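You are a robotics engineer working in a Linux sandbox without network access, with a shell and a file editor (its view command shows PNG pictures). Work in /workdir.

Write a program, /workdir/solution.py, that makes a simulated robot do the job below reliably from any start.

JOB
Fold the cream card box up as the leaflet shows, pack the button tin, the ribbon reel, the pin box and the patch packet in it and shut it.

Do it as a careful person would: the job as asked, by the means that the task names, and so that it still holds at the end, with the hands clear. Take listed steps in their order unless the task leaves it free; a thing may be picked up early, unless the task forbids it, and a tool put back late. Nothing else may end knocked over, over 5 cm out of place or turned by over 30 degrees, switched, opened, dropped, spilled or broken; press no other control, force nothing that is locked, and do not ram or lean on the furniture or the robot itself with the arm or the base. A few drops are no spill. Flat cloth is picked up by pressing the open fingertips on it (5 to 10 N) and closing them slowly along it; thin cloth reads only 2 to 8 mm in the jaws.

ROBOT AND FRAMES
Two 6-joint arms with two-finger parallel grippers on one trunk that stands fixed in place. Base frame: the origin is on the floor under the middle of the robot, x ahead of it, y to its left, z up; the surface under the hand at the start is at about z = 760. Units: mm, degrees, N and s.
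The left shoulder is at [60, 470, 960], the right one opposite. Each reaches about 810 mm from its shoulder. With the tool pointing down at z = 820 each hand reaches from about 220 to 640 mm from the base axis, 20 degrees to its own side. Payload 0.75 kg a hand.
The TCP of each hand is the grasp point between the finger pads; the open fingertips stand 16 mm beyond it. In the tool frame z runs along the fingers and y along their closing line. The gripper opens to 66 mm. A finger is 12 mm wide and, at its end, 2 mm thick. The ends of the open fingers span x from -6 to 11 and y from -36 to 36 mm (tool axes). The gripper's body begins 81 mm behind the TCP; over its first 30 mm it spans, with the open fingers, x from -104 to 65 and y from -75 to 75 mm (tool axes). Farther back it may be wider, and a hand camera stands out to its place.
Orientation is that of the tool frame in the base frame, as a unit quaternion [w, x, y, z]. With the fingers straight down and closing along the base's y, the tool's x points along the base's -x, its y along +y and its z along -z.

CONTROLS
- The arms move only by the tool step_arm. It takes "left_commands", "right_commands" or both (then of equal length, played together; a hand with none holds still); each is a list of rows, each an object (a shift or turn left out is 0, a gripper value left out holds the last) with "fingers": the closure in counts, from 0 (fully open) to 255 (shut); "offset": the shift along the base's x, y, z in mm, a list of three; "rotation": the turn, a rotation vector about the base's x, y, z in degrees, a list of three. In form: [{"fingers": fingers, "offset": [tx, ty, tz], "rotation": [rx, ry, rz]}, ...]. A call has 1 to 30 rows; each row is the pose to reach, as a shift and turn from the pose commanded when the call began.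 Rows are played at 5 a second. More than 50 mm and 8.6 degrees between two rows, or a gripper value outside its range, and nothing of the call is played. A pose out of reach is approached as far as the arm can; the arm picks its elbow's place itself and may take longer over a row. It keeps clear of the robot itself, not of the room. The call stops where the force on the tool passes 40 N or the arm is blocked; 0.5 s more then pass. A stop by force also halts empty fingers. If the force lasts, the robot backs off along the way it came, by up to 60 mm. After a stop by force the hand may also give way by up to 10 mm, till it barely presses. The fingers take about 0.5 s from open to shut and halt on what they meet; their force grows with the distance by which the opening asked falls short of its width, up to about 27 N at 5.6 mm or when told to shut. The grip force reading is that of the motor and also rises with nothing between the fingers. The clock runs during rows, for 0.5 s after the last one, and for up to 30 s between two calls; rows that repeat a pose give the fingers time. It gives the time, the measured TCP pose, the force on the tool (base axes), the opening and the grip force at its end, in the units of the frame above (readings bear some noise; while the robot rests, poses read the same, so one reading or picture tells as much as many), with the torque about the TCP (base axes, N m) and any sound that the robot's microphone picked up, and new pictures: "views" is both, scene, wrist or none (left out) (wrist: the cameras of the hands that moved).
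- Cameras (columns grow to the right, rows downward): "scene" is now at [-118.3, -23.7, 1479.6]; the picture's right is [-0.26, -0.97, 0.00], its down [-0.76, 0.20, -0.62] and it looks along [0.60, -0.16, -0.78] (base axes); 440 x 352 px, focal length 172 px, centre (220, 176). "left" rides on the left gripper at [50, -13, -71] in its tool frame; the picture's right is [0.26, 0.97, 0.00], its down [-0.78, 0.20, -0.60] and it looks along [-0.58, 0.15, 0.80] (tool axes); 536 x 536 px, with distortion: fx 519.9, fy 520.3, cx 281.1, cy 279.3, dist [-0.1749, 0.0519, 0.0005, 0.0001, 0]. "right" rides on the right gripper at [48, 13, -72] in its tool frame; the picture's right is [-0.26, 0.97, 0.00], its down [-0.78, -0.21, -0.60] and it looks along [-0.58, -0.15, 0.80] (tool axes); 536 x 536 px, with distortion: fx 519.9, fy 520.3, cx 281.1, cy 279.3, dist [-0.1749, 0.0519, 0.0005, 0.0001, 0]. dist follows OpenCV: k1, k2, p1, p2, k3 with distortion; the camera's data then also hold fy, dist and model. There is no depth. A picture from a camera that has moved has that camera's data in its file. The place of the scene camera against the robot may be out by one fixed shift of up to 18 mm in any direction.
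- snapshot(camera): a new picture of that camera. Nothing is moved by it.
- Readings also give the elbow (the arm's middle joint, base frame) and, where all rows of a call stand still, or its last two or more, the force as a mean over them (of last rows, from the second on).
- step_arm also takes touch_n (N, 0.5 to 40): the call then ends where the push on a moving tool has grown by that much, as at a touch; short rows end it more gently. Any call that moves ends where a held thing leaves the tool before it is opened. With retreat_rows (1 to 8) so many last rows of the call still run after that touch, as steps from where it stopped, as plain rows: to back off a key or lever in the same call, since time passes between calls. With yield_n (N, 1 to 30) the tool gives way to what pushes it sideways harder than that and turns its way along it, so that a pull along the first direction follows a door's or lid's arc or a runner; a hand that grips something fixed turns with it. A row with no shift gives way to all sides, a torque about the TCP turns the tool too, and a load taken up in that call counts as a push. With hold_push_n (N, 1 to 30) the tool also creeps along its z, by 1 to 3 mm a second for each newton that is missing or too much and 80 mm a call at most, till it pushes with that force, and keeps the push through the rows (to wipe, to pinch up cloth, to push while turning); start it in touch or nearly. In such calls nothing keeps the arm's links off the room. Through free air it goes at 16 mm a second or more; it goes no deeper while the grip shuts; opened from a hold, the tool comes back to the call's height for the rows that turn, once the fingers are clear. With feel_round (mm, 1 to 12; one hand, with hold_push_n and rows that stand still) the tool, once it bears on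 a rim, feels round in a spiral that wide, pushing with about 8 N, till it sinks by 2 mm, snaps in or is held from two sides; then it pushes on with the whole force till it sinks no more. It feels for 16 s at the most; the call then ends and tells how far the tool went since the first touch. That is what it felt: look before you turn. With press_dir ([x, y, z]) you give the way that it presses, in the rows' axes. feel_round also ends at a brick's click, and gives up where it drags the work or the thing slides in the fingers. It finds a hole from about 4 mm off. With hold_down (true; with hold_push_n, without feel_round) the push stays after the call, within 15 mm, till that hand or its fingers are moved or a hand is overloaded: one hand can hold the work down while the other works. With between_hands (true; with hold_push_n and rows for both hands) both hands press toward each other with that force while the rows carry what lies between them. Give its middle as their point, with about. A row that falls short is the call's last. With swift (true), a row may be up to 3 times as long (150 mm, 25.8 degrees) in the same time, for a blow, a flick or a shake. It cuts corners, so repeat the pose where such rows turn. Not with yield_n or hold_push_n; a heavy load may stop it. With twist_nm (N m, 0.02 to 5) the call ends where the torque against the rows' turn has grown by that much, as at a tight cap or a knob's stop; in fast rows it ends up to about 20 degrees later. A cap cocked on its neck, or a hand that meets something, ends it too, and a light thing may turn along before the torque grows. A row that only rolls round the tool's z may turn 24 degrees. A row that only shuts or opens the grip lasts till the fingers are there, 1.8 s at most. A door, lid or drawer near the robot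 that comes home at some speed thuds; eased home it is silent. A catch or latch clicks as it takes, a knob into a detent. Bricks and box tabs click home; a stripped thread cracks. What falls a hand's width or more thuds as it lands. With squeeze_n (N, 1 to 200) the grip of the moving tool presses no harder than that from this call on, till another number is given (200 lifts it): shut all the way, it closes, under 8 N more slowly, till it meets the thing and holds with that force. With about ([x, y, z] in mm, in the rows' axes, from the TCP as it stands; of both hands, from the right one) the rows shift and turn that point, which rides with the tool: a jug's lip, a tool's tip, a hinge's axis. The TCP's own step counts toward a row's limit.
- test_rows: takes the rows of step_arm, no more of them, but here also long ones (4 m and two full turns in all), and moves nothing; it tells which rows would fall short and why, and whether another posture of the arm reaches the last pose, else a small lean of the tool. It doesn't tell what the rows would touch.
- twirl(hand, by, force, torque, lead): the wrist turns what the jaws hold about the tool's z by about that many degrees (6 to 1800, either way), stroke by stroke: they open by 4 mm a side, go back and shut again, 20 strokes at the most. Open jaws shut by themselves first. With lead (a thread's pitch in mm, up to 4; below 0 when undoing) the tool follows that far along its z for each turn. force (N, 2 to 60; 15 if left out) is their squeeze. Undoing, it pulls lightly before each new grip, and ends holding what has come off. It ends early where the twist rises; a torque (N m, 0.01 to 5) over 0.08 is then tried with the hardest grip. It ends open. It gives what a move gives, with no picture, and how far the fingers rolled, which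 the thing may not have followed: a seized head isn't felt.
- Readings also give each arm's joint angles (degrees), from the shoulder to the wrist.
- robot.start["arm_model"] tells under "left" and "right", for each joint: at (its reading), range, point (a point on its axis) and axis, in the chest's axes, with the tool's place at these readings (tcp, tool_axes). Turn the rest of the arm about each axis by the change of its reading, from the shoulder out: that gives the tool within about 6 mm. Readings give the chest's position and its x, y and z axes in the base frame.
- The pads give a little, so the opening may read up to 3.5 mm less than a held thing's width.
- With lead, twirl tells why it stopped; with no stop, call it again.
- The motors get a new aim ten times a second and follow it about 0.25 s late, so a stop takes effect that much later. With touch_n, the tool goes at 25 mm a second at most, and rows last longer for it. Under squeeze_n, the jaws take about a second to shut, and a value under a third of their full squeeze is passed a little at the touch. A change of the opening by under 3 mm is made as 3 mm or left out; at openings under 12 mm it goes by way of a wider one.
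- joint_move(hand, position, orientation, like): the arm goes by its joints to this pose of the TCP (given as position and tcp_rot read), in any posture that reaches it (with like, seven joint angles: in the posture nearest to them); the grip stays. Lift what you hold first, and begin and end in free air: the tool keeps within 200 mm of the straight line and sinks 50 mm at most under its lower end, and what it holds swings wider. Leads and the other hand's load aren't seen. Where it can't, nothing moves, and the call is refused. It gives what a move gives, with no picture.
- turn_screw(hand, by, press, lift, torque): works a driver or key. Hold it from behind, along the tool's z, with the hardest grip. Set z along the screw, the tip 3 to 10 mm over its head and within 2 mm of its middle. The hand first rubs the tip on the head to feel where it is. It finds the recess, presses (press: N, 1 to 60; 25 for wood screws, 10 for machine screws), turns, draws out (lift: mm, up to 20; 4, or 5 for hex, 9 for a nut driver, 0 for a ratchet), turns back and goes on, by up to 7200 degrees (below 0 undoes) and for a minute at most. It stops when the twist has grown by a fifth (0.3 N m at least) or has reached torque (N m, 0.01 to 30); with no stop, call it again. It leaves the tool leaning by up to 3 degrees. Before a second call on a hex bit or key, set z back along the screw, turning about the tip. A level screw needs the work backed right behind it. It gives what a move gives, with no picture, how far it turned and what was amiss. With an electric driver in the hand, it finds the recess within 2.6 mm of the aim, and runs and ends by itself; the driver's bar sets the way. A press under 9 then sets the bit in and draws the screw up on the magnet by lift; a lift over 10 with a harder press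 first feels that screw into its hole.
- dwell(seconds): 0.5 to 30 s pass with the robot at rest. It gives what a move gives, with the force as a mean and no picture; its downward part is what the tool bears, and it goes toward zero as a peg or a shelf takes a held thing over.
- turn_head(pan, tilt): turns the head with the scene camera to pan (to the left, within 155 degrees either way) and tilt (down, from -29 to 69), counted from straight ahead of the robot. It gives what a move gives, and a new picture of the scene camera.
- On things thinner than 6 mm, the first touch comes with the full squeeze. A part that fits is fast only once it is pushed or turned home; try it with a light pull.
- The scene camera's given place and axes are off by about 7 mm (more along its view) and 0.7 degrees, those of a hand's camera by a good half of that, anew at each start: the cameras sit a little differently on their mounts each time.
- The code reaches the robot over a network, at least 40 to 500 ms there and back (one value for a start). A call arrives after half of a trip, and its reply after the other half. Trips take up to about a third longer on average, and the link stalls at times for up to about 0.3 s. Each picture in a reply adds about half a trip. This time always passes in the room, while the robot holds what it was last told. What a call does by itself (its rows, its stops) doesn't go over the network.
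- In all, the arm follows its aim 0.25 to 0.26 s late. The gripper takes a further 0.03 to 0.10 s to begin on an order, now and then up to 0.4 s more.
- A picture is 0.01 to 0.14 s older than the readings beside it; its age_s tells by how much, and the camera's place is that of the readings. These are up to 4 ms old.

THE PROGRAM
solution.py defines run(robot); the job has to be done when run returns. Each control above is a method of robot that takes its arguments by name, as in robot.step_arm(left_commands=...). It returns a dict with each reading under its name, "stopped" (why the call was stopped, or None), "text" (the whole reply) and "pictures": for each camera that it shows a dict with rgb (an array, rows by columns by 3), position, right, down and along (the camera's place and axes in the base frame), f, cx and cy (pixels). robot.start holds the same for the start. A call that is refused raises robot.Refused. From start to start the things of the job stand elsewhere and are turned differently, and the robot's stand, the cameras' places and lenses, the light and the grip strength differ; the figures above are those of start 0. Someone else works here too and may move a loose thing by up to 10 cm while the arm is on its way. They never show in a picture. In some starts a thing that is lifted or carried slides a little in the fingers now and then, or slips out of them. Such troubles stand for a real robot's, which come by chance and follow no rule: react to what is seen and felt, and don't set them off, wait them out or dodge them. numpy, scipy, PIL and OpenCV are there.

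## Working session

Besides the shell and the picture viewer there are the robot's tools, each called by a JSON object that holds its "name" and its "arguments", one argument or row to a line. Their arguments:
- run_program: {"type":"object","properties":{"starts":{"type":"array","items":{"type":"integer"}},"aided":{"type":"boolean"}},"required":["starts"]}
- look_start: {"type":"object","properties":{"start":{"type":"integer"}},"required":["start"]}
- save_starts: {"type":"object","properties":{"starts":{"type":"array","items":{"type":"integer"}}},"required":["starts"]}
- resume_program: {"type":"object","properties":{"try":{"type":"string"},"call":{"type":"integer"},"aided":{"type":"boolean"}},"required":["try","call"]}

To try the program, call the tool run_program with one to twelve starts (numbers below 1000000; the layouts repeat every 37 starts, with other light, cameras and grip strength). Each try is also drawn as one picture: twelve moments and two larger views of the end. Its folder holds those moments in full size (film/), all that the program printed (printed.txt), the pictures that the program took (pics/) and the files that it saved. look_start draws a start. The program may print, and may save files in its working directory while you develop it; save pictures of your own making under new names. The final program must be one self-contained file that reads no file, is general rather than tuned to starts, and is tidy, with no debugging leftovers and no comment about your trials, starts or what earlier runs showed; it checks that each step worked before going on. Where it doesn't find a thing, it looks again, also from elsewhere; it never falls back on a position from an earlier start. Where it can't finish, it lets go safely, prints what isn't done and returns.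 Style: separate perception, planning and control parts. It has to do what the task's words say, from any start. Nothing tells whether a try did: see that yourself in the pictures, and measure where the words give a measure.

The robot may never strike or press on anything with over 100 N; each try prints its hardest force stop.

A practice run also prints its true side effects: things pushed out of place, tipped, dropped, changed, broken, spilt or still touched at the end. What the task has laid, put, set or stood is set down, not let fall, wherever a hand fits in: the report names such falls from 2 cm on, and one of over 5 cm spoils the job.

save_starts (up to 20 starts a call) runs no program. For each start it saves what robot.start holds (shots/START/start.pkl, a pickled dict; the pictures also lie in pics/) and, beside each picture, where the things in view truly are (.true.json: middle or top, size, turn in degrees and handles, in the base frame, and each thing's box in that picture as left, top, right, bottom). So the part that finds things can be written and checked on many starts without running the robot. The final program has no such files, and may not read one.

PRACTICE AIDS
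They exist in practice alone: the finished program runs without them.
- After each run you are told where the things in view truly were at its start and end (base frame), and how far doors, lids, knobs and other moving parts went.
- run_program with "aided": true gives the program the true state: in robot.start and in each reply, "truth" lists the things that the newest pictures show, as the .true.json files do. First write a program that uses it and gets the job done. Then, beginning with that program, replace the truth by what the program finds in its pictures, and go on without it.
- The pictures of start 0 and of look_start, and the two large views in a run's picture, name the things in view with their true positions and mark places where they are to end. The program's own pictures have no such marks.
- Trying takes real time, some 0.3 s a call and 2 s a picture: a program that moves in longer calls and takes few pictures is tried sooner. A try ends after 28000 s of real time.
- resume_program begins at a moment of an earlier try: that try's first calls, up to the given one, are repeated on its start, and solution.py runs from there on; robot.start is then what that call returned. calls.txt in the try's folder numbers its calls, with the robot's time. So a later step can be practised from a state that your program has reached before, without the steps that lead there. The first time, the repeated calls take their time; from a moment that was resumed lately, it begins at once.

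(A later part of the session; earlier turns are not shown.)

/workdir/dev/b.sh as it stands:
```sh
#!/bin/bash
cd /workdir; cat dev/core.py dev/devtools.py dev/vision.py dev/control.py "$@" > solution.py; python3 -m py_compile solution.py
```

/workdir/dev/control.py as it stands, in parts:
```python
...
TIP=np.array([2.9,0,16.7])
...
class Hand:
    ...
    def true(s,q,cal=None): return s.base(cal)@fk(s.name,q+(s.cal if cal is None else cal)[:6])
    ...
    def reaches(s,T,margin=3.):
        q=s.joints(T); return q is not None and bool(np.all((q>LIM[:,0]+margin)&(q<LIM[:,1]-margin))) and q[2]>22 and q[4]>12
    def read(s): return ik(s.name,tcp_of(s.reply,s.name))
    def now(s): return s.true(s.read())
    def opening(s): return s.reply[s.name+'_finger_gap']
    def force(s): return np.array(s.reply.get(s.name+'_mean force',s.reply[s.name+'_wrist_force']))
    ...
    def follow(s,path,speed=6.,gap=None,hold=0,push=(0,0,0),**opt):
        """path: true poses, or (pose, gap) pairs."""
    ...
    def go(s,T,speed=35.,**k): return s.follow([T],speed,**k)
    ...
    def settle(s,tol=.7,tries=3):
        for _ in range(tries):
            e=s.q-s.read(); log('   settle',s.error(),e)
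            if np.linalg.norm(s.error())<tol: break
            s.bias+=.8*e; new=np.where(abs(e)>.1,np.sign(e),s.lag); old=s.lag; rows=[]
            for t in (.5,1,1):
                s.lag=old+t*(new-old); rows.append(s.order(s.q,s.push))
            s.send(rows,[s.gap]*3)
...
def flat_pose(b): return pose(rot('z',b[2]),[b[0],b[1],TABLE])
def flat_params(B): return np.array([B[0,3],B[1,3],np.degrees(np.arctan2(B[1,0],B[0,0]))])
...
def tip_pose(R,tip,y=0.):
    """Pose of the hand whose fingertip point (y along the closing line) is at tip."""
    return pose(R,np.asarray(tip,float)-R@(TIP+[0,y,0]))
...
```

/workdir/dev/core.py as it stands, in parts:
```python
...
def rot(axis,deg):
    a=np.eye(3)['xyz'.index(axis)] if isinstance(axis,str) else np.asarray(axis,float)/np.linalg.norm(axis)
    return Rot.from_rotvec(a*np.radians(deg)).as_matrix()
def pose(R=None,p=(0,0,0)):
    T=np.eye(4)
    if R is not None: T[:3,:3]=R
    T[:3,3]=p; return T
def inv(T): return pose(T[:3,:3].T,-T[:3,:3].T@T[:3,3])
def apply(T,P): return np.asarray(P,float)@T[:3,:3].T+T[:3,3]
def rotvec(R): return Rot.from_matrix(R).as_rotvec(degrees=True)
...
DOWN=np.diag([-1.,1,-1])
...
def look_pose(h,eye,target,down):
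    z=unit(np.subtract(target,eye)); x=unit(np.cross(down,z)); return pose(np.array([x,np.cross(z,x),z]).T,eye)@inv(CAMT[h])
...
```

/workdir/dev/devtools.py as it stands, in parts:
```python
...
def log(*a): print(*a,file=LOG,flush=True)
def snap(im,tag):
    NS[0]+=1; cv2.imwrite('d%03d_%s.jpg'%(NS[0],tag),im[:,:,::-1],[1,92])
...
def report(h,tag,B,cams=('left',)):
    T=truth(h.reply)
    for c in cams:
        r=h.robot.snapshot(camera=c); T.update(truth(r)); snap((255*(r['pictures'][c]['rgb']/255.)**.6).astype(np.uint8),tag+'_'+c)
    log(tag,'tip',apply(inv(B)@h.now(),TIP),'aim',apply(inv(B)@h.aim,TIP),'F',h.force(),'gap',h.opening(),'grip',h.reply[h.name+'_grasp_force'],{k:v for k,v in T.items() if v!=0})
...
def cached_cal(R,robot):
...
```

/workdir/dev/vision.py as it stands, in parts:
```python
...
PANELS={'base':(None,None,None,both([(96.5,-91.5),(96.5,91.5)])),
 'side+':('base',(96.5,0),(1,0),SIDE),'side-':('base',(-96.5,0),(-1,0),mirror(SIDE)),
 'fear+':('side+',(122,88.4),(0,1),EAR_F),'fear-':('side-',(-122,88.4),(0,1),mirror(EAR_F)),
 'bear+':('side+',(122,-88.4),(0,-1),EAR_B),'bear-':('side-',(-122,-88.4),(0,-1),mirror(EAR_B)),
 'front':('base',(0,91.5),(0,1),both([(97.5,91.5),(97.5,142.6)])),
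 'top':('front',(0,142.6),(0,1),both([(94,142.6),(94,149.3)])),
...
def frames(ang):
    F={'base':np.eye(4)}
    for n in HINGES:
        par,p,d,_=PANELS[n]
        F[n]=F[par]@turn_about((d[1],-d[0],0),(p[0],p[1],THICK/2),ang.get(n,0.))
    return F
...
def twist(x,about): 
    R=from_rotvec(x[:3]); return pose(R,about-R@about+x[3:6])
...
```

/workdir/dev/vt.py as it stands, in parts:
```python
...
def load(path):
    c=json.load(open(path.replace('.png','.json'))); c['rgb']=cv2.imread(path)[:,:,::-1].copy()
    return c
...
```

```bash
cd /workdir; cat dev/vision.py dev/devtools.py dev/e4.py dev/m.py
```

```text
from scipy.optimize import least_squares
THICK=3.0
def mirror(P): return [(-x,y) for x,y in P][::-1]
def both(P): return list(P)+mirror(P)
SIDE=[(96.5,-88.4),(147.3,-88.4),(147.3,88.4),(96.5,88.4)]
EAR_F=[(99.6,88.4),(145.6,88.4),(145.6,127.5),(135.4,148),(99.6,148)]
EAR_B=[(99.6,-146),(135.4,-146),(145.6,-126.7),(145.6,-88.4),(99.6,-88.4)]
WING=[(91.5,-309.4),(135.1,-291.8),(135,-195.4),(127.5,-180),(118.5,-166),(109,-156),(100,-150),(91.5,-148.5)]
# name: parent, point on the crease, direction away from the parent, outline
PANELS={'base':(None,None,None,both([(96.5,-91.5),(96.5,91.5)])),
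 'side+':('base',(96.5,0),(1,0),SIDE),'side-':('base',(-96.5,0),(-1,0),mirror(SIDE)),
 'fear+':('side+',(122,88.4),(0,1),EAR_F),'fear-':('side-',(-122,88.4),(0,1),mirror(EAR_F)),
 'bear+':('side+',(122,-88.4),(0,-1),EAR_B),'bear-':('side-',(-122,-88.4),(0,-1),mirror(EAR_B)),
 'front':('base',(0,91.5),(0,1),both([(97.5,91.5),(97.5,142.6)])),
 'top':('front',(0,142.6),(0,1),both([(94,142.6),(94,149.3)])),
 'inner':('top',(0,149.3),(0,1),both([(94,149.3),(91.6,198.4),(71,198.4),(69,201.3),(38,201.3),(36,198.4)])),
 'back':('base',(0,-91.5),(0,-1),both([(96.5,-142.7),(96.5,-91.5)])),
 'lid':('back',(0,-142.7),(0,-1),both([(92.9,-316),(92.9,-142.7)])),
 'wing+':('lid',(91.5,-230),(1,0),WING),'wing-':('lid',(-91.5,-230),(-1,0),mirror(WING)),
 'flap':('lid',(0,-316),(0,-1),both([(75.1,-358.6),(87.5,-316)]))}
NAMES=list(PANELS); HINGES=NAMES[1:]
SLOTS=[[(35,82.6),(35,87),(71.2,87),(71.2,82.6)]]; SLOTS.append(mirror(SLOTS[0]))
def frames(ang):
    F={'base':np.eye(4)}
    for n in HINGES:
        par,p,d,_=PANELS[n]
        F[n]=F[par]@turn_about((d[1],-d[0],0),(p[0],p[1],THICK/2),ang.get(n,0.))
    return F
def inside(poly,x,y):
    res=np.zeros(np.shape(x),bool)
    for (x0,y0),(x1,y1) in zip(poly,poly[1:]+poly[:1]):
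        if y0!=y1: res^=((y0>y)!=(y1>y))&(x<x0+(y-y0)*(x1-x0)/(y1-y0))
    return res
def outline_samples(step=5.):
    rows=[]
    for k,n in enumerate(NAMES):
        for poly in [PANELS[n][3]]+(SLOTS if n=='base' else []):
            for a,b in zip(poly,poly[1:]+poly[:1]):
                a,b=np.array(a,float),np.array(b,float); L=np.linalg.norm(b-a)
                if L<4: continue
                t=(b-a)/L; nrm=np.array([t[1],-t[0]]); m=max(1,int(L/step))
                for s in (np.arange(m)+.5)/m:
                    p=a+s*(b-a); q=p+0.5*nrm
                    joined=any(inside(PANELS[o][3],*q) for o in NAMES if o!=n and (PANELS[o][0]==n or PANELS[n][0]==o))
                    near=any(inside(PANELS[o][3],*(p+4.2*nrm)) for o in NAMES if o!=n) or poly is not PANELS[n][3]
                    rows.append((k,*p,*nrm,joined,near))
    return np.array(rows,float)
EDGE=outline_samples()
class View:
    def __init__(s,pic,hand=None,gap=66.,mount=None):
        s.f=np.array([pic['f'],pic.get('fy',pic['f'])]); s.c=np.array([pic['cx'],pic['cy']]); s.dist=np.array(pic.get('dist',np.zeros(5)))
        s.T=pose(ortho(np.array([pic['right'],pic['down'],pic['along']],float).T),pic['position'])
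        s.rgb=np.ascontiguousarray(pic['rgb']); s.h,s.w=s.rgb.shape[:2]; s.hand=hand; s.gap=gap
        s.lum=np.log(s.rgb.astype(np.float32)@np.float32([.35,.45,.2])+12)
        s.free=np.zeros((s.h,s.w),np.uint8); s.free[3:-3,3:-3]=1
        if hand:
            for sg in (1,-1):
                P=apply(inv(CAMT[hand] if mount is None else mount),finger_points(sg,gap)); P=P[P[:,2]>3]
                uv=np.clip(s.pix(P),-3000,3000)
                m=np.zeros_like(s.free); cv2.fillConvexPoly(m,cv2.convexHull(uv.astype(np.int32)),1)
                s.free[cv2.dilate(m,np.ones((61,61) if mount is None else (15,15),np.uint8))>0]=0
        s._g={}
    def pix(s,X):
        z=np.maximum(X[...,2],1.); x=X[...,0]/z; y=X[...,1]/z; k1,k2,p1,p2,k3=s.dist
        r2=np.minimum(x*x+y*y,1.2); k=1+k1*r2+k2*r2*r2
        return np.stack([x*k+2*p1*x*y+p2*(r2+2*x*x),y*k+p1*(r2+2*y*y)+2*p2*x*y],-1)*s.f+s.c
    def rays(s,uv):
        K=np.array([[s.f[0],0,s.c[0]],[0,s.f[1],s.c[1]],[0,0,1]])
        n=cv2.undistortPoints(np.asarray(uv,float).reshape(-1,1,2),K,s.dist.astype(float)).reshape(-1,2)
        return np.c_[n,np.ones(len(n))]
    def ok(s,uv):
        u=np.clip(np.rint(uv[...,0]),0,s.w-1).astype(int); v=np.clip(np.rint(uv[...,1]),0,s.h-1).astype(int)
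        return s.free[v,u]>0
    def grad(s,sig):
        if sig not in s._g:
            b=cv2.GaussianBlur(s.lum,(0,0),sig)
            s._g[sig]=np.dstack([cv2.Sobel(b,cv2.CV_32F,1,0),cv2.Sobel(b,cv2.CV_32F,0,1)])*(sig*2.5/8)
        return s._g[sig]
    def slope(s,uv,n,sig):
        uv=uv.astype(np.float32); g=cv2.remap(s.grad(sig),uv[...,0],uv[...,1],cv2.INTER_LINEAR)
        return (g*n).sum(-1)
def finger_points(sg,gap):
    return np.array([(x,sg*(gap/2+y),16.7-h) for h in np.linspace(0,62,12)
                     for x,y in ((-2-.41*h,.12*h),(7.8+.41*h,.12*h),(7.8+.25*h,1.3+.43*h),(-2-.25*h,1.3+.43*h))])
def flat_edges():
    E=EDGE[EDGE[:,5]==0]
    return np.c_[E[:,1:3],np.full(len(E),THICK)],np.c_[E[:,3:5],np.zeros(len(E))],E[:,6]>0
def image_edges(view,C,P,N):
    """C: box -> camera.  Pixels of the edge points, and outward normals in the picture."""
    X=apply(C,P); uv=view.pix(X); t=view.pix(X+np.cross([0,0,1.],N)@C[:3,:3].T)-uv; o=view.pix(X+N@C[:3,:3].T)-uv
    n=np.c_[t[:,1],-t[:,0]]; n/=np.linalg.norm(n,axis=1,keepdims=True)+1e-9
    n*=np.sign((n*o).sum(1))[:,None]
    return uv,n,view.ok(uv)&(X[:,2]>30)
def search_flat(view,B,reach,turn,step,sig):
    """Best shift and turn of the flat blank on the table, about the guess B (box -> base)."""
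    P,N,near=flat_edges(); P,N=P[~near][::2],N[~near][::2]; best=(-1e9,None); W=inv(view.T)
    g=np.arange(-reach,reach+.1,step); D=np.stack(np.meshgrid(g,g,[0.]),-1).reshape(-1,3)
    for a in np.arange(-turn,turn+.1,step/3.):
        Ba=B@turn_about('z',(0,-60,0),a); C=W@Ba; _,n,_=image_edges(view,C,P,N)
        uv=view.pix(apply(C,P)[None]+(D@W[:3,:3].T)[:,None])
        sc=(np.clip(-view.slope(uv,n,sig),-.1,.25)*view.ok(uv)).sum(1); k=sc.argmax()
        if sc[k]>best[0]: best=(sc[k],pose(None,D[k])@Ba)
    return best[1],best[0]
def match(view,uv,n,reach,sig=1.0):
    d=np.arange(-reach,reach+.01,.5); s=-view.slope(uv[:,None]+d[None,:,None]*n[:,None],n[:,None],sig)
    w=np.clip(s,0,None)**.5*np.exp(-.5*(d/(.8*reach))**2); w[:,1:-1]*=(s[:,1:-1]>=s[:,:-2])&(s[:,1:-1]>s[:,2:]); w[:,[0,-1]]=0
    k=np.clip(w.argmax(1),1,len(d)-2); i=np.arange(len(k)); a,b,c=s[i,k-1],s[i,k],s[i,k+1]
    off=d[k]+.25*(a-c)/np.minimum(a-2*b+c,-1e-6)
    return off,np.where(w[i,k]>0,b,0)
def twist(x,about): 
    R=from_rotvec(x[:3]); return pose(R,about-R@about+x[3:6])
def fit_flat(view,C,prior=(3.,15.)):
    P,N,near=flat_edges(); C0=C; x=np.zeros(6); about=np.array([0,0,90.])
    for reach in (10,6,4,2.5,2):
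        uv,n,ok=image_edges(view,twist(x,about)@C0,P,N)
        if reach>5: ok&=~near
        off,st=match(view,uv,n,reach); good=ok&(st>.04)
        if good.sum()<10: return None
        tgt=(uv+off[:,None]*n)[good]; Pg=P[good]; ng=n[good]
        def res(x): return np.r_[((view.pix(apply(twist(x,about)@C0,Pg))-tgt)*ng).sum(1),.2*x[:3]/prior[0],.2*x[3:]/prior[1]]
        sol=least_squares(res,x,loss='cauchy',f_scale=reach/4); x=sol.x
    r=sol.fun[:-6]; cov=np.linalg.inv(sol.jac.T@sol.jac)
    return twist(x,about)@C0,dict(n=int(ok.sum()),inl=int((abs(r)<1).sum()),rms=float(np.sqrt(np.mean(np.minimum(r*r,1)))),sd=np.sqrt(np.diag(cov)))
def draw(view,C,ang={},gamma=.6):
    im=(255*(view.rgb/255.)**gamma).astype(np.uint8).copy(); F=frames(ang)
    for k,nm in enumerate(NAMES):
        E=EDGE[EDGE[:,0]==k]; X=apply(C@F[nm],np.c_[E[:,1:3],np.full(len(E),THICK)]); uv=view.pix(X)
        for p,o,z in zip(uv,view.ok(uv),X[:,2]):
            if z>20 and abs(p).max()<2000: cv2.circle(im,tuple(int(v*16) for v in p),14,(255,0,0) if o else (0,0,255),-1,cv2.LINE_AA,4)
    return im
import pickle,os
LOG=open('log.txt','w'); TRACE=[]; NS=[0]
def log(*a): print(*a,file=LOG,flush=True)
def snap(im,tag):
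    NS[0]+=1; cv2.imwrite('d%03d_%s.jpg'%(NS[0],tag),im[:,:,::-1],[1,92])
def trace(h):
    r=h.reply; TRACE.append(dict(h=h.name,cmd=h.cmd,M=tcp_of(r,h.name),F=r[h.name+'_wrist_force'],mom=r[h.name+'_moment'],t=r['time_s']))
SHORT={'left side':'side+','right side':'side-','left front ear':'fear+','right front ear':'fear-','left back ear':'bear+','right back ear':'bear-','front wall':'front','wall top':'top','inner wall':'inner','back wall':'back','lid':'lid','left lid wing':'wing+','right lid wing':'wing-','lid flap':'flap'}
def truth(r):
    out={}
    for t in r.get('truth',[]):
        n=t['name'].replace('cream card box ','')
        if n in SHORT: out[SHORT[n]]=t['now']
        if n=='cream card box': out['box']=(t['centre'],round((t['yaw'])%360-180,1),t['tilt'])
    return out
def true_box(robot):
    b=[t for t in robot.start['truth'] if t['name']=='cream card box'][0]
    return pose(rot('z',b['yaw']-180),[*b['centre'][:2],760])
def report(h,tag,B,cams=('left',)):
    T=truth(h.reply)
    for c in cams:
        r=h.robot.snapshot(camera=c); T.update(truth(r)); snap((255*(r['pictures'][c]['rgb']/255.)**.6).astype(np.uint8),tag+'_'+c)
    log(tag,'tip',apply(inv(B)@h.now(),TIP),'aim',apply(inv(B)@h.aim,TIP),'F',h.force(),'gap',h.opening(),'grip',h.reply[h.name+'_grasp_force'],{k:v for k,v in T.items() if v!=0})
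def save(name,obj): pickle.dump(obj,open(name+'.pkl','wb'))
def cached_cal(R,robot):
    B=true_box(robot); key='/workdir/dev/cache_%d_%d_%d.pkl'%(B[0,3],-B[1,3],robot.start['right_position'][2])
    if os.path.exists(key):
        R.cal,B=pickle.load(open(key,'rb')); R.calibrated=True; return B
    B=calibrate(R,B)
    try: pickle.dump((R.cal,B),open(key,'wb'))
    except OSError as e: log('no cache',e); save('cal',(R.cal,B))
    return B
def run(robot):
    R=Hand(robot,'right'); L=Hand(robot,'left')
    B=cached_cal(R,robot)
    L.go(look_pose('left',apply(B,[-130,300,70]),apply(B,[-130,0,10]),[0,0,1]))
    tilt=lambda a: B[:3,:3]@rot('y',a)@rot('z',90)@DOWN
    inner=np.array([-96.5+8,0,3.])
    def P(a,g,dz=0,dx=0): return (tip_pose(tilt(a),apply(B,inner+[dx,0,dz]),-g/2),g)
    for sq,push,a0,sp,steps in ((10,25,-2.5,1,(-1.5,-.5,.5,1.5,3,5,8)),(10,25,-2.5,8,(12,)),(16,30,-2.5,3,(12,)),(4,20,-2.5,3,(12,))):
        dn=[0,0,-push]; log('--- trial',sq,push,a0,sp)
        R.follow([P(a0,66,60)],30); R.follow([P(a0,66,14)],8); R.settle(); R.follow([P(a0,66,6)],2); R.settle(); report(R,'above',B,('left',))
        R.follow([P(a0,66,0)],1.5,hold=1); R.follow([P(a0,60,0)],1,hold=2)
        R.follow([P(a0,60,0)],1.5,hold=int(push/2)+1,push=dn); report(R,'push',B,())
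        R.follow([(P(a0,57,0)[0],0)],5,gap=0,hold=5,push=dn,squeeze_n=sq); report(R,'sq',B,())
        for a in steps:
            R.follow([(P(a,56)[0],0)],sp,hold=0,push=dn); report(R,'a%.1f'%a,B,())
            if R.opening()<45: break
        report(R,'end',B)
        R.follow([(P(a,56,20)[0],66)],5,gap=66,hold=2); R.follow([P(a,66,60)],20); report(R,'up',B,())
        B=relocate(R,B)
import sys,glob,cv2,numpy as np,os
# montage: m.py run pattern cols size [crop x0 y0 x1 y1]
run=sys.argv[1]
if run=='last': run=sorted(glob.glob('/workdir/runs/*'))[-1]
else: run=glob.glob('/workdir/runs/'+run+'*')[0]
fs=sorted(sum([glob.glob(run+'/'+p) for p in sys.argv[2].split(',')],[])); cols=int(sys.argv[3]); sz=int(sys.argv[4]); ims=[]
for f in fs:
    im=cv2.imread(f)
    if im.shape[0]==536: im=cv2.rotate(im,cv2.ROTATE_180)
    if len(sys.argv)>5: x0,y0,x1,y1=map(int,sys.argv[5:9]); im=im[y0:y1,x0:x1]
    h0=ims[0].shape[0] if ims else int(sz*im.shape[0]/im.shape[1])
    im=cv2.resize(im,(sz,h0),interpolation=cv2.INTER_AREA if sz<im.shape[1] else cv2.INTER_CUBIC)
    cv2.putText(im,os.path.basename(f)[:-4],(3,14),0,.5,(0,255,255),1,cv2.LINE_AA); ims.append(im)
while len(ims)%cols: ims.append(ims[0]*0)
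cv2.imwrite('/workdir/v/a.png',np.vstack([np.hstack(ims[i:i+cols]) for i in range(0,len(ims),cols)]))
```

```bash
cd /workdir; cat dev/e5.py; ls runs; ls start0/pics; ls shots/19 shots/19/pics; cat shots/19/pics/*scene.true.json | head -c 5000
```

```text
def run(robot):
    R=Hand(robot,'right'); R.cmd[:3,:3]=DOWN; rng=np.random.default_rng(2)
    q=ik('right',R.cmd)
    for i in range(24):
        while True:
            T=pose(rot('x',rng.uniform(-40,40))@rot('y',rng.uniform(-40,40))@rot('z',rng.uniform(-60,100))@DOWN,[rng.uniform(280,480),rng.uniform(-520,-130),rng.uniform(850,900)])
            q1=ik('right',T)
            if q1 is not None and 25<q1[4]<118 and q1[2]>30 and abs(q1[5])<160 and abs(q1-q).max()<80: break
        n=int(np.ceil(abs(q1-q).max()/3.5))+3
        R.send([fk('right',q+(q1-q)*(k+1)/n) for k in range(n)],[66]*n); q=q1
        for rep in range(4):
            d=rng.choice([-1,1],6)*np.array([1.5,2.5,1.5,2.5,2.5,2.5]); n=(5,10)[rep%2]
            R.send([fk('right',q+d*(k+1)/n) for k in range(n)],[66]*n); q=q+d
            TRACE[-1]['dir']=np.sign(d)
    save('trace',TRACE)
002_start1
004_start19
005_start19
006_start19
006_start21
007_start21
008_start19
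009_start19
009_start21
010_start19
011_start19
012_start19
000_left.json
000_left.png
000_right.json
000_right.png
000_scene.json
000_scene.png
shots/19:
pics
start.pkl

shots/19/pics:
000_left.json
000_left.png
000_left.true.json
000_right.json
000_right.png
000_right.true.json
000_scene.json
000_scene.png
000_scene.true.json
{"time_s": 0.0, "things": [{"name": "cream card box", "centre": [395.0, -300.0, 761.0], "size": [193.0, 183.0, 3.0], "yaw": 180.0, "tilt": 0, "foot_top_z": [760.0, 763.0], "box": [266, 119, 306, 152]}, {"name": "button tin", "centre": [425.0, 136.0, 774.0], "size": [49.0, 49.0, 20.0], "yaw": -106.0, "tilt": 0, "foot_top_z": [764.0, 784.0], "box": [194, 119, 204, 129]}, {"name": "cream card box inside", "top": [395.0, -302.0, 763.0], "size": [166.0, 146.0], "yaw": 180.0}, {"name": "ribbon reel", "centre": [319.0, 77.0, 774.0], "size": [50.0, 50.0, 20.0], "yaw": -106.0, "tilt": 0, "foot_top_z": [764.0, 784.0], "box": [204, 137, 215, 148]}, {"name": "pin box", "centre": [402.0, 53.0, 773.0], "size": [52.0, 36.0, 18.0], "yaw": -106.0, "tilt": 0, "foot_top_z": [764.0, 782.0], "box": [209, 124, 221, 134]}, {"name": "patch packet", "centre": [342.0, 160.0, 774.0], "size": [56.0, 42.0, 20.0], "yaw": -106.0, "tilt": 0, "foot_top_z": [764.0, 784.0], "box": [186, 131, 200, 143]}, {"name": "cream card box left side", "centre": [517.0, -300.0, 761.0], "moves": "turns", "axis": [0.0, -1.0, 0.0], "pivot": [491.0, -300.0, 761.0], "now": -0.0, "shut_open": [90.0, 0.0], "box": [266, 111, 300, 121]}, {"name": "cream card box front wall", "centre": [395.0, -183.0, 761.0], "moves": "turns", "axis": [1.0, 0.0, 0.0], "pivot": [395.0, -209.0, 761.0], "now": -0.0, "shut_open": [90.0, 0.0], "box": [256, 118, 268, 151]}, {"name": "cream card box back wall", "centre": [395.0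, -418.0, 761.0], "moves": "turns", "axis": [-1.0, 0.0, 0.0], "pivot": [395.0, -392.0, 761.0], "now": -0.0, "shut_open": [90.0, 0.0], "box": [301, 121, 317, 153]}, {"name": "cream card box left front ear", "centre": [517.0, -183.0, 761.0], "handles": [[507.0, -160.0, 761.0]], "moves": "turns", "axis": [1.0, 0.0, 0.0], "pivot": [518.0, -212.0, 761.0], "now": -0.0, "shut_open": [90.0, 0.0], "box": [255, 111, 267, 119]}, {"name": "cream card box wall top", "centre": [395.0, -154.0, 761.0], "moves": "turns", "axis": [1.0, 0.0, 0.0], "pivot": [395.0, -158.0, 761.0], "now": 0.0, "shut_open": [90.0, 0.0], "box": [255, 119, 257, 149]}, {"name": "cream card box left back ear", "centre": [517.0, -417.0, 761.0], "handles": [[507.0, -439.0, 761.0]], "moves": "turns", "axis": [-1.0, 0.0, 0.0], "pivot": [518.0, -389.0, 761.0], "now": 0.0, "shut_open": [90.0, 0.0], "box": [299, 113, 311, 121]}, {"name": "cream card box right side", "centre": [273.0, -300.0, 761.0], "moves": "turns", "axis": [0.0, 1.0, 0.0], "pivot": [298.0, -300.0, 761.0], "now": 0.0, "shut_open": [90.0, 0.0], "box": [268, 150, 307, 162]}, {"name": "leaflet", "centre": [673.0, -370.0, 893.0], "size": [420.0, 193.0, 265.0], "yaw": -97.0, "tilt": 0, "foot_top_z": [760.0, 1025.0], "box": [254, 31, 363, 113]}, {"name": "cream card box inner wall", "centre": [395.0, -126.0, 761.0], "handles": [[395.0, -109.0, 761.0]], "moves": "turns", "axis": [1.0, 0.0, 0.0], "pivot": [395.0, -151.0, 761.0], "now": 0.0, "shut_open": [90.0, 0.0], "box": [245, 119, 256, 149]}, {"name": "wooden tray", "centre": [372.0, 107.0, 766.0], "size": [190.0, 190.0, 12.0], "yaw": -106.0, "tilt": 0, "foot_top_z": [760.0, 772.0], "box": [180, 115, 228, 155]}]}
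```

View /workdir/start0/pics/000_scene.png

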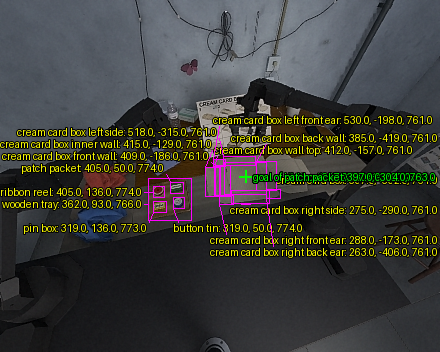

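```bash
cd /workdir; head -5 runs/012_start19/calls.txt; ls runs/012_start19 | head -20; mkdir -p dev/ck
cat >> dev/devtools.py <<'EOF'
import glob
def checkpoint(robot,tag,**state):
    t=robot.dwell(seconds=.5)['time_s']; out={}
    for k,v in state.items():
        out[k]=('hand',{a:b for a,b in v.__dict__.items() if a not in ('robot','shot','reply')}) if type(v).__name__=='Hand' else ('val',v)
    pickle.dump((tag,t,out),open('ck_%s.pkl'%tag,'wb')); log('CHECKPOINT',tag,t)
def restore(robot):
    t=robot.start['time_s']; f=open('/workdir/dev/resume.txt').read().strip(); tag,t0,out=pickle.load(open(f,'rb')); log('RESUME',tag,t0,t); st={}
    for k,(kind,v) in out.items():
        if kind=='hand': h=Hand(robot,v['name']); h.__dict__.update(v); st[k]=h
        else: st[k]=v
    return st
EOF
cat > dev/r.py <<'EOF'
import sys,glob,pickle,re
run=sorted(glob.glob('/workdir/runs/*'))[-1] if sys.argv[1]=='last' else glob.glob('/workdir/runs/'+sys.argv[1]+'*')[0]
f=run+'/ck_%s.pkl'%sys.argv[2]; open('/workdir/dev/resume.txt','w').write(f)
t=[l.split()[-1] for l in open(run+'/log.txt') if l.startswith('CHECKPOINT '+sys.argv[2]+' ')][-1]
print(run,t)
for l in open(run+'/calls.txt'):
    if 'dwell' in l: print(l.strip()[:80])
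EOF
cat > dev/e6.py <<'EOF'
def run(robot):
    R=Hand(robot,'right'); L=Hand(robot,'left')
    B=cached_cal(R,robot)
    L.go(look_pose('left',apply(B,[-130,300,70]),apply(B,[-100,0,20]),[0,0,1]))
    tilt=lambda a: B[:3,:3]@rot('y',a)@rot('z',90)@DOWN
    inner=np.array([-96.5+7,0,3.])
    def P(a,g,dz=0,dx=0): return (tip_pose(tilt(a),apply(B,inner+[dx,0,dz]),-g/2),g)
    sq,push,a0=10,25,-2.5; dn=[0,0,-push]
    R.follow([P(a0,66,60)],30); R.follow([P(a0,66,14)],8); R.settle(); R.follow([P(a0,66,6)],2); R.settle(); report(R,'above',B,('left',))
    R.follow([P(a0,66,0)],1.5,hold=1); R.follow([P(a0,60,0)],1,hold=2)
    R.follow([P(a0,60,0)],1.5,hold=int(push/2)+1,push=dn); report(R,'push',B,())
    R.follow([(P(a0,57,0)[0],0)],5,gap=0,hold=5,push=dn,squeeze_n=sq); report(R,'sq',B,())
    dn=[0,0,-12]
    for a in (10,20,30,40):
        R.follow([(P(a,55)[0],0)],5,push=dn); report(R,'a%.1f'%a,B,('left',) if a in(20,40) else ())
    R.follow([P(a,66)],5,gap=55,hold=3,push=dn); report(R,'open',B)
    R.follow([P(2,66)],8,hold=1,push=dn); report(R,'back',B)
    checkpoint(robot,'half',R=R,L=L,B=B)
    for a,g in ((2,50),(6,42),(10,34),(14,26),(17,18),(20,10),(22,5)):
        R.follow([P(a,g)],3,hold=1,push=dn,squeeze_n=15); report(R,'c%d'%g,B,('left',) if g in(34,5) else ())
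    R.follow([P(10,30)],3,hold=3,push=dn); report(R,'open2',B)
    R.follow([P(0,30,70)],10,hold=3); report(R,'up',B)
    robot.dwell(seconds=20); report(R,'later',B)
    checkpoint(robot,'side',R=R,L=L,B=B)
EOF
dev/b.sh dev/e6.py
```

```text
1 3.9 s step_arm
2 7.2 s step_arm
3 9.0 s step_arm
4 10.3 s step_arm
5 11.8 s step_arm
calls.txt
d001_above_left.jpg
d002_end_left.jpg
d003_above_left.jpg
d004_end_left.jpg
d005_above_left.jpg
d006_end_left.jpg
d007_above_left.jpg
d008_end_left.jpg
film
film.png
log.txt
pics
printed.txt
solution.py
```

{"name": "run_program", "arguments": {
  "starts": [19],
  "aided": true
}}

```text
start 19: the program ran to its end; ended at 78 s after 40 calls; force stops 0; side effects: none; picture: runs/013_start19/film.png
truly, at the start (base frame, mm): cream card box middle [395.0, -300.0, 761.0], turned 180.0 degrees; button tin middle [425.0, 136.0, 774.0], turned -106.0 degrees; cream card box inside top [395.0, -302.0, 763.0], turned 180.0 degrees; ribbon reel middle [319.0, 77.0, 774.0], turned -106.0 degrees; pin box middle [402.0, 53.0, 773.0], turned -106.0 degrees; patch packet middle [342.0, 160.0, 774.0], turned -106.0 degrees; cream card box left side middle [517.0, -300.0, 761.0], turned to -0.0 degrees (shut 90.0, open 0.0); cream card box front wall middle [395.0, -183.0, 761.0], turned to -0.0 degrees (shut 90.0, open 0.0); cream card box back wall middle [395.0, -418.0, 761.0], turned to -0.0 degrees (shut 90.0, open 0.0); cream card box left front ear middle [517.0, -183.0, 761.0], turned to -0.0 degrees (shut 90.0, open 0.0); cream card box wall top middle [395.0, -154.0, 761.0], turned to 0.0 degrees (shut 90.0, open 0.0); cream card box left back ear middle [517.0, -417.0, 761.0], turned to 0.0 degrees (shut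 90.0, open 0.0); cream card box right side middle [273.0, -300.0, 761.0], turned to 0.0 degrees (shut 90.0, open 0.0); leaflet middle [673.0, -370.0, 893.0], turned -97.0 degrees; cream card box inner wall middle [395.0, -126.0, 761.0], turned to 0.0 degrees (shut 90.0, open 0.0); wooden tray middle [372.0, 107.0, 766.0], turned -106.0 degrees
truly, at the end (base frame, mm): cream card box middle [404.0, -299.0, 762.0], turned 180.0 degrees; cream card box inside top [404.0, -301.0, 763.0], turned 180.0 degrees; ribbon reel middle [319.0, 77.0, 774.0], turned -106.0 degrees; patch packet middle [342.0, 160.0, 774.0], turned -106.0 degrees; cream card box right side middle [282.0, -298.0, 764.0], turned to 4.6 degrees (shut 90.0, open 0.0); cream card box right front ear middle [282.0, -181.0, 764.0], turned to 0.0 degrees (shut 90.0, open 0.0); cream card box inner wall middle [404.0, -124.0, 762.0], turned to 0.0 degrees (shut 90.0, open 0.0); cream card box right back ear middle [281.0, -415.0, 764.0], turned to 0.0 degrees (shut 90.0, open 0.0); cream card box wall top middle [404.0, -153.0, 762.0], turned to 0.0 degrees (shut 90.0, open 0.0); cream card box front wall middle [404.0, -182.0, 762.0], turned to 0.0 degrees (shut 90.0, open 0.0); cream card box back wall middle [403.0, -416.0, 761.0], turned to -0.0 degrees (shut 90.0, open 0.0); wooden tray middle [372.0, 107.0, 766.0], turned -106.0 degrees; cream card box right lid wing middle [291.0, -531.0, 762.0], turned to 0.0 degrees (shut 90.0, open 0.0); cream card box left side middle [526.0, -299.0, 762.0], turned to 0.0 degrees (shut 90.0, open 0.0); cream card box left front ear middle [526.0, -182.0, 762.0], turned to 0.0 degrees (shut 90.0, open 0.0); cream card box lid middle [403.0, -528.0, 761.0],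 turned to 0.0 degrees (shut 90.0, open 0.0)
truly, parts that move: cream card box left side turns from 90 (shut) to 0 (open) degrees: -0 at the start, -0 to -0 on the way, 0 at the end; cream card box front wall turns from 90 (shut) to 0 (open) degrees: -0 at the start, -0 to -0 on the way, 0 at the end; cream card box back wall turns from 90 (shut) to 0 (open) degrees: -0 at the start, -0 to -0 on the way, -0 at the end; cream card box left front ear turns from 90 (shut) to 0 (open) degrees: -0 at the start, -0 to -0 on the way, 0 at the end; cream card box wall top turns from 90 (shut) to 0 (open) degrees: 0 at the start, 0 to 0 on the way, 0 at the end; cream card box left back ear turns from 90 (shut) to 0 (open) degrees: 0 at the start, 0 to 0 on the way, 0 at the end; cream card box right side turns from 90 (shut) to 0 (open) degrees: 0 at the start, 0 to 14.3 on the way, 4.6 at the end; cream card box inner wall turns from 90 (shut) to 0 (open) degrees: 0 at the start, 0 to 0 on the way, 0 at the end
```

```bash
cd /workdir; grep -v settle $(ls -d runs/* | tail -1)/log.txt; python3 dev/m.py last 'd*_left.jpg' 3 400
```

```text
above tip [-122.3   -0.4    7.7] aim [-122.5   -0.     7.6] F [ 2.1  0.  -1.7] gap 66.1 grip 0.0 {'box': ([395.0, -300.0, 761.0], 0.0, 0)}
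push tip [-120.1   -2.4    0.3] aim [-119.5    0.     1.7] F [-0.9 -1.1 17.2] gap 58.9 grip 0.1 {'box': ([395.0, -300.0, 761.0], 0.0, 0)}
sq tip [-119.    -2.2    0.5] aim [-118.    -0.     1.8] F [-1.6 -1.6 16.8] gap 56.2 grip 8.7 {'box': ([394.0, -300.0, 761.0], 0.0, 0)}
a10.0 tip [-118.5   -2.     7. ] aim [-116.6    0.     7.8] F [-3.2 -3.9 12.1] gap 55.6 grip 9.0 {'box': ([394.0, -300.0, 761.0], 0.0, 0), 'side-': 14.3}
a20.0 tip [-118.2   -2.1    9.6] aim [-115.3    0.    12.4] F [-1.8 -1.5  0.8] gap 39.4 grip 0.1 {'box': ([393.0, -300.0, 762.0], 0.0, 0), 'side-': 3.4}
a30.0 tip [-116.2   -1.3   14. ] aim [-113.3    0.    16.7] F [-1.9 -2.1  1. ] gap 12.6 grip 0.0 {'box': ([393.0, -300.0, 762.0], 0.0, 0), 'side-': 3.4}
a40.0 tip [-112.7   -1.1   18. ] aim [-110.6   -0.    20.7] F [-2.9 -1.4  0.9] gap 0.0 grip 25.9 {'box': ([393.0, -300.0, 762.0], 0.0, 0), 'side-': 3.4}
open tip [-115.7    0.    24.3] aim [-114.8   -0.    24.2] F [3.  1.6 0.7] gap 65.9 grip 0.1 {'box': ([397.0, -299.0, 761.0], 0.0, 0), 'side-': 3.4}
back tip [-124.1   -0.6    3.1] aim [-122.5    0.     4.2] F [3.1 1.8 0.3] gap 66.1 grip 0.1 {'box': ([396.0, -299.0, 762.0], 0.0, 0), 'side-': 3.4}
CHECKPOINT half 39.2
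c50 tip [-120.4   -1.1    2.8] aim [-114.5   -0.     3.9] F [-6.8 -0.3 13.5] gap 51.5 grip 4.4 {'box': ([395.0, -299.0, 761.0], 0.0, 0), 'side-': 3.7}
c42 tip [-115.5   -0.7    4.2] aim [-110.4   -0.     5.2] F [-4.3 -3.2  8.6] gap 41.9 grip 0.0 {'box': ([397.0, -299.0, 761.0], 0.0, 0), 'side-': 4.9}
c34 tip [-112.3   -0.5    4.6] aim [-106.2   -0.     6. ] F [-5.8 -2.9 10.2] gap 33.7 grip 0.0 {'box': ([397.0, -299.0, 761.0], 0.0, 0), 'side-': 4.9}
c26 tip [-108.9   -0.3    4.7] aim [-102.1   -0.     6.1] F [-5.8 -1.7 10.8] gap 25.0 grip 0.1 {'box': ([396.0, -298.0, 761.0], 0.0, 0), 'side-': 4.9}
c18 tip [-105.8    0.2    4.2] aim [-98.1  -0.    5.6] F [-6.6 -2.3  8.6] gap 17.6 grip 0.0 {'box': ([396.0, -298.0, 761.0], 0.0, 0), 'side-': 4.9}
c10 tip [-101.2   -0.1    3.3] aim [-94.2  -0.    4.7] F [-4.7 -1.9  9. ] gap 9.0 grip 0.1 {'box': ([396.0, -298.0, 762.0], 0.0, 0), 'side-': 4.9}
c5 tip [-98.7  -0.1   2.6] aim [-91.8  -0.    3.9] F [-5.5 -2.   8.4] gap 5.0 grip 0.1 {'box': ([397.0, -298.0, 761.0], 0.0, 0), 'side-': 4.8}
open2 tip [-104.3   -0.3    4.4] aim [-104.3   -0.     5.6] F [3.1 1.3 0.7] gap 30.2 grip 0.2 {'box': ([404.0, -299.0, 762.0], 0.0, 0), 'side-': 4.6}
up tip [-105.6   -0.5   73.6] aim [-104.5    0.    73. ] F [ 2.2  1.2 -1.3] gap 30.1 grip 0.1 {'box': ([404.0, -299.0, 762.0], 0.0, 0), 'side-': 4.6}
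later tip [-105.6   -0.5   73.6] aim [-104.5    0.    73. ] F [ 2.2  1.2 -1.3] gap 30.1 grip 0.1 {'box': ([404.0, -299.0, 762.0], 0.0, 0), 'side-': 4.6}
CHECKPOINT side 78.1
```

View /workdir/v/a.png

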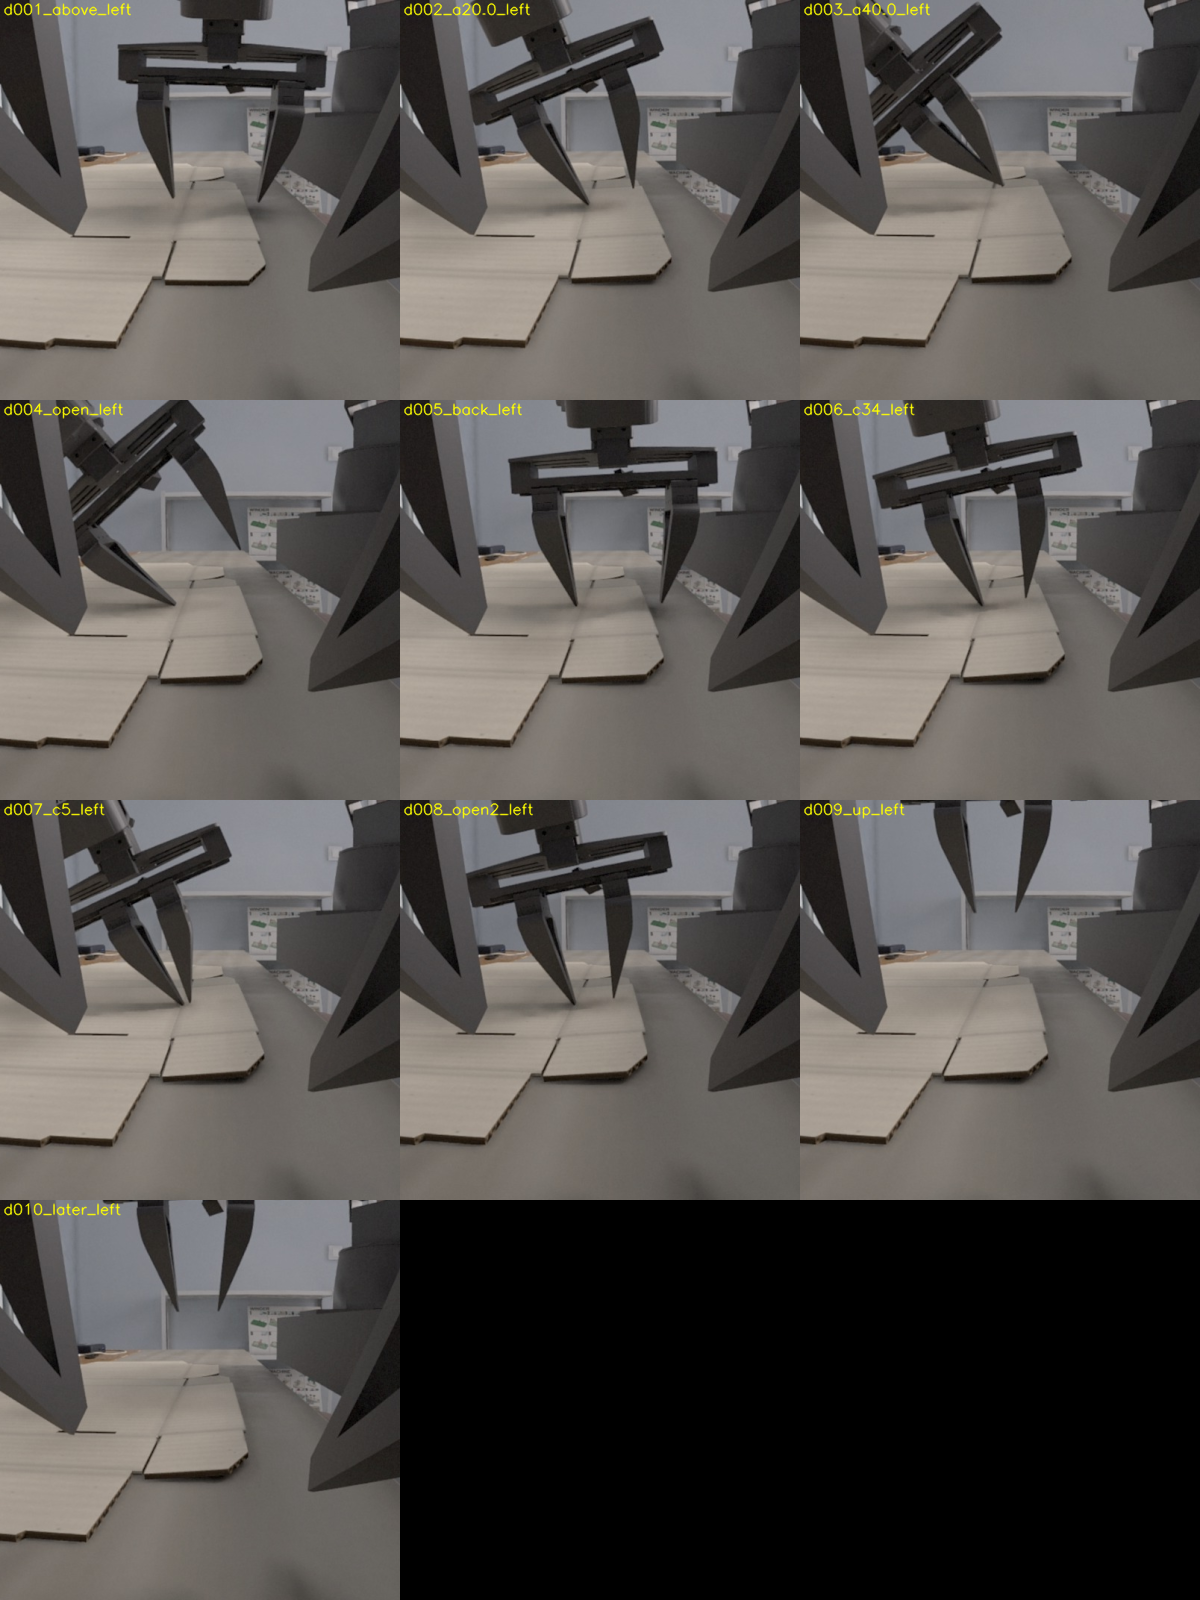

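```bash
cd /workdir; cat dev/hinges.py; cat > dev/t1.py <<'EOF'
import json,glob,numpy as np,collections
exec(open('/workdir/dev/core.py').read())
SHORT={'left side':'side+','right side':'side-','left front ear':'fear+','right front ear':'fear-','left back ear':'bear+','right back ear':'bear-','front wall':'front','wall top':'top','inner wall':'inner','back wall':'back','lid':'lid','left lid wing':'wing+','right lid wing':'wing-','lid flap':'flap'}
acc=collections.defaultdict(list)
for s in range(37):
    th={}
    for f in glob.glob('/workdir/shots/%d/pics/*.true.json'%s):
        for t in json.load(open(f))['things']: th[t['name']]=t
    b=th['cream card box']; 
    ax=[t for n,t in th.items() if n.endswith('front wall')][0]['axis']
    yaw=b['yaw']-180
    B=pose(rot('z',yaw),[*b['centre'][:2],760])
    for n,t in th.items():
        k=SHORT.get(n.replace('cream card box ',''))
        if k: acc[k].append(np.r_[apply(inv(B),t['centre']),apply(inv(B),t['pivot'])])
print({k:np.round(np.mean(v,0)[[0,1,3,4]],1).tolist() for k,v in acc.items()})
print({k:len(v) for k,v in acc.items()})
EOF
python3 dev/t1.py
```

```text
import json,numpy as np,collections
acc=collections.defaultdict(list)
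for i in range(37):
    T={}
    for c in ['scene','left','right']:
        for t in json.load(open(f'shots/{i}/pics/000_{c}.true.json'))['things']: T[t['name']]=t
    if 'cream card box' not in T: continue
    b=T['cream card box']; a=np.radians(b['yaw']-180); c=np.array(b['centre'][:2])
    R=np.array([[np.cos(a),np.sin(a)],[-np.sin(a),np.cos(a)]])
    if i>30: print(i,b['centre'],round(np.degrees(a))%360,T.get('wooden tray',{}).get('centre'),T.get('wooden tray',{}).get('yaw'))
    for n,t in T.items():
        if 'pivot' in t:
            acc[n].append(np.r_[R@(np.array(t['pivot'][:2])-c),t['pivot'][2],R@(np.array(t['centre'][:2])-c)])
for n,v in acc.items():
    v=np.array(v); print(n,len(v),np.round(v.mean(0),2))
{'side-': [-122.1, 0.0, -96.6, 0.0], 'front': [0.1, 117.2, 0.0, 91.5], 'fear-': [-122.0, 117.5, -122.8, 88.2], 'top': [0.0, 146.1, -0.1, 142.5], 'inner': [0.0, 174.4, 0.0, 149.3], 'back': [0.0, -117.4, 0.1, -91.6], 'side+': [122.1, 0.1, 96.3, 0.1], 'bear-': [-121.9, -116.8, -122.8, -88.4], 'fear+': [122.1, 117.5, 122.8, 88.2], 'wing-': [-110.9, -232.6, -91.2, -229.7], 'bear+': [122.1, -116.8, 122.9, -88.4], 'lid': [0.6, -229.5, 0.3, -142.6]}
{'side-': 37, 'front': 37, 'fear-': 35, 'top': 36, 'inner': 35, 'back': 31, 'side+': 29, 'bear-': 32, 'fear+': 33, 'wing-': 3, 'bear+': 7, 'lid': 2}
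```

```bash
cd /workdir; cat >> dev/devtools.py <<'EOF'
CEN={'side-':(-122.1,0),'side+':(122.1,0),'front':(0,117.2),'fear-':(-122,117.5),'fear+':(122,117.5),'top':(0,146.1),'inner':(0,174.4),'back':(0,-117.4),'bear-':(-122,-116.8),'bear+':(122,-116.8),'lid':(0,-229.5)}
PIV={'side-':(-96.5,0),'side+':(96.5,0),'front':(0,91.5),'fear-':(-122.8,88.3),'fear+':(122.8,88.3),'top':(0,142.6),'inner':(0,149.3),'back':(0,-91.5),'bear-':(-122.8,-88.4),'bear+':(122.8,-88.4),'lid':(0,-142.7),'wing-':(-91.4,-229.5),'wing+':(91.4,-229.5),'flap':(0,-316)}
ANG={}
def true_state(r):
    """Box pose from the truth of a reply (also updates ANG)."""
    items=[]; B0=None
    for t in r.get('truth',[]):
        n=SHORT.get(t['name'].replace('cream card box ',''))
        if n: ANG[n]=t['now']; items.append((n,t))
        if t['name']=='cream card box': B0=pose(rot('z',t['yaw']-180),[*t['centre'][:2],760]); items.append(('base',t))
    if B0 is None:
        if len(items)<2: return None
        B0=ANG['B']
    F=frames(ANG); P=[]; Q=[]; seen={n for n,_ in items}|{'base'}
    def chain(n): return n=='base' or (n in seen and chain(PANELS[n][0]))
    for n,t in items:
        if n=='base': P.append([0,0,1.5]); Q.append(t['centre']); continue
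        if chain(PANELS[n][0]): P.append(apply(F[n],[*PIV[n],1.5])); Q.append(t['pivot'])
        if n in CEN and chain(n): P.append(apply(F[n],[*CEN[n],1.5])); Q.append(t['centre'])
    P=np.array(P); Q=np.array(Q,float)
    x=least_squares(lambda x:np.r_[(apply(B0@twist(x,np.zeros(3)),P)-Q).ravel(),x[:3]*.1],np.zeros(6)).x
    ANG['B']=B0@twist(x,np.zeros(3)); return ANG['B']
def brief(B):
    if B is None: return '-'
    r=rotvec(B[:3,:3]); return '(%.1f %.1f %.1f|%.1f %.1f %.1f)'%(*B[:3,3],*r)
def where(robot,cams=('scene',)):
    r=None
    for c in cams: r=robot.snapshot(camera=c)
    T=true_state(r); return flat_pose(flat_params(T))
def rep(h,tag,B,cams=(),keys=None):
    r=h.reply
    for c in cams:
        r=h.robot.snapshot(camera=c); snap((255*(r['pictures'][c]['rgb']/255.)**.6).astype(np.uint8),tag+'_'+c)
    T=true_state(r); C=inv(B)@h.now(); g=h.opening(); f=lambda v:'['+' '.join('%.1f'%x for x in v)+']'
    log(tag,f(apply(C,TIP-[0,g/2,0])),f(apply(C,TIP+[0,g/2,0])),'F',f(h.force()),'g%.1f/%.1f'%(g,h.reply[h.name+'_grasp_force']),brief(None if T is None else inv(B)@T),' '.join('%s=%.1f'%(k,v) for k,v in ANG.items() if k!='B' and abs(v)>.3 and (keys is None or k in keys)))
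EOF
cat > dev/e6.py <<'EOF'
def run(robot):
    R=Hand(robot,'right'); L=Hand(robot,'left')
    B=cached_cal(R,robot); OFF=B@inv(flat_pose(flat_params(true_state(robot.start)))); log(brief(OFF))
    for name,pt,d,yaw,sq,push,dist in (('side-',(-96.5,0),(-1,0),90,10,25,10),('side+',(96.5,0),(1,0),90,6,25,10),('wing+',(91.5,-230),(1,0),90,10,25,16),('wing-',(-91.5,-230),(-1,0),90,16,30,16),('flap',(0,-316),(0,-1),0,6,15,16)):
        B=OFF@where(robot); out=np.array([*d,0.]); ax=np.cross(out,[0,0,1]); R0=rot('z',yaw)@DOWN; sg=np.sign(R0[:,1]@out)
        W={'side':50.8,'wing':43.6,'flap':42.6}[name[:4]]; g0=W+dist
        inner=np.array([*pt,3.])-dist*out
        def P(a,g,dz=0): return (tip_pose(B[:3,:3]@rot(ax,a)@R0,apply(B,inner+[0,0,dz]),-sg*g/2),g)
        if not R.reaches(P(0,66,60)[0]): log('no reach',name); continue
        a0=-2.5; dn=[0,0,-push]; log('---',name,sq,push,dist); K=[name]
        R.follow([P(a0,66,80)],30); R.follow([P(a0,66,14)],8); R.settle(); R.follow([P(a0,66,6)],2); R.settle(); rep(R,'above',B,('right',),K)
        R.follow([P(a0,66,0)],1.5,hold=1); R.follow([P(a0,g0+1,0)],1,hold=2)
        R.follow([P(a0,g0+1,0)],1.5,hold=int(push/2)+1,push=dn); rep(R,'push',B,(),K)
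        R.follow([(P(a0,g0-1,0)[0],0)],5,gap=0,hold=5,push=dn,squeeze_n=sq); rep(R,'sq',B,(),K)
        for a in (5,10,14,18,22,26,30,35,40):
            R.follow([(P(a,g0-2-a*.1)[0],0)],5,push=dn); rep(R,'a%d'%a,B,(),K)
            if R.opening()<g0-14: break
        R.follow([P(a,66,10)],5,gap=g0-4,hold=1); R.follow([P(a0,66,80)],20); rep(R,'up',B,('right',),K)
EOF
dev/b.sh dev/e6.py
```

```text
(no output)
```

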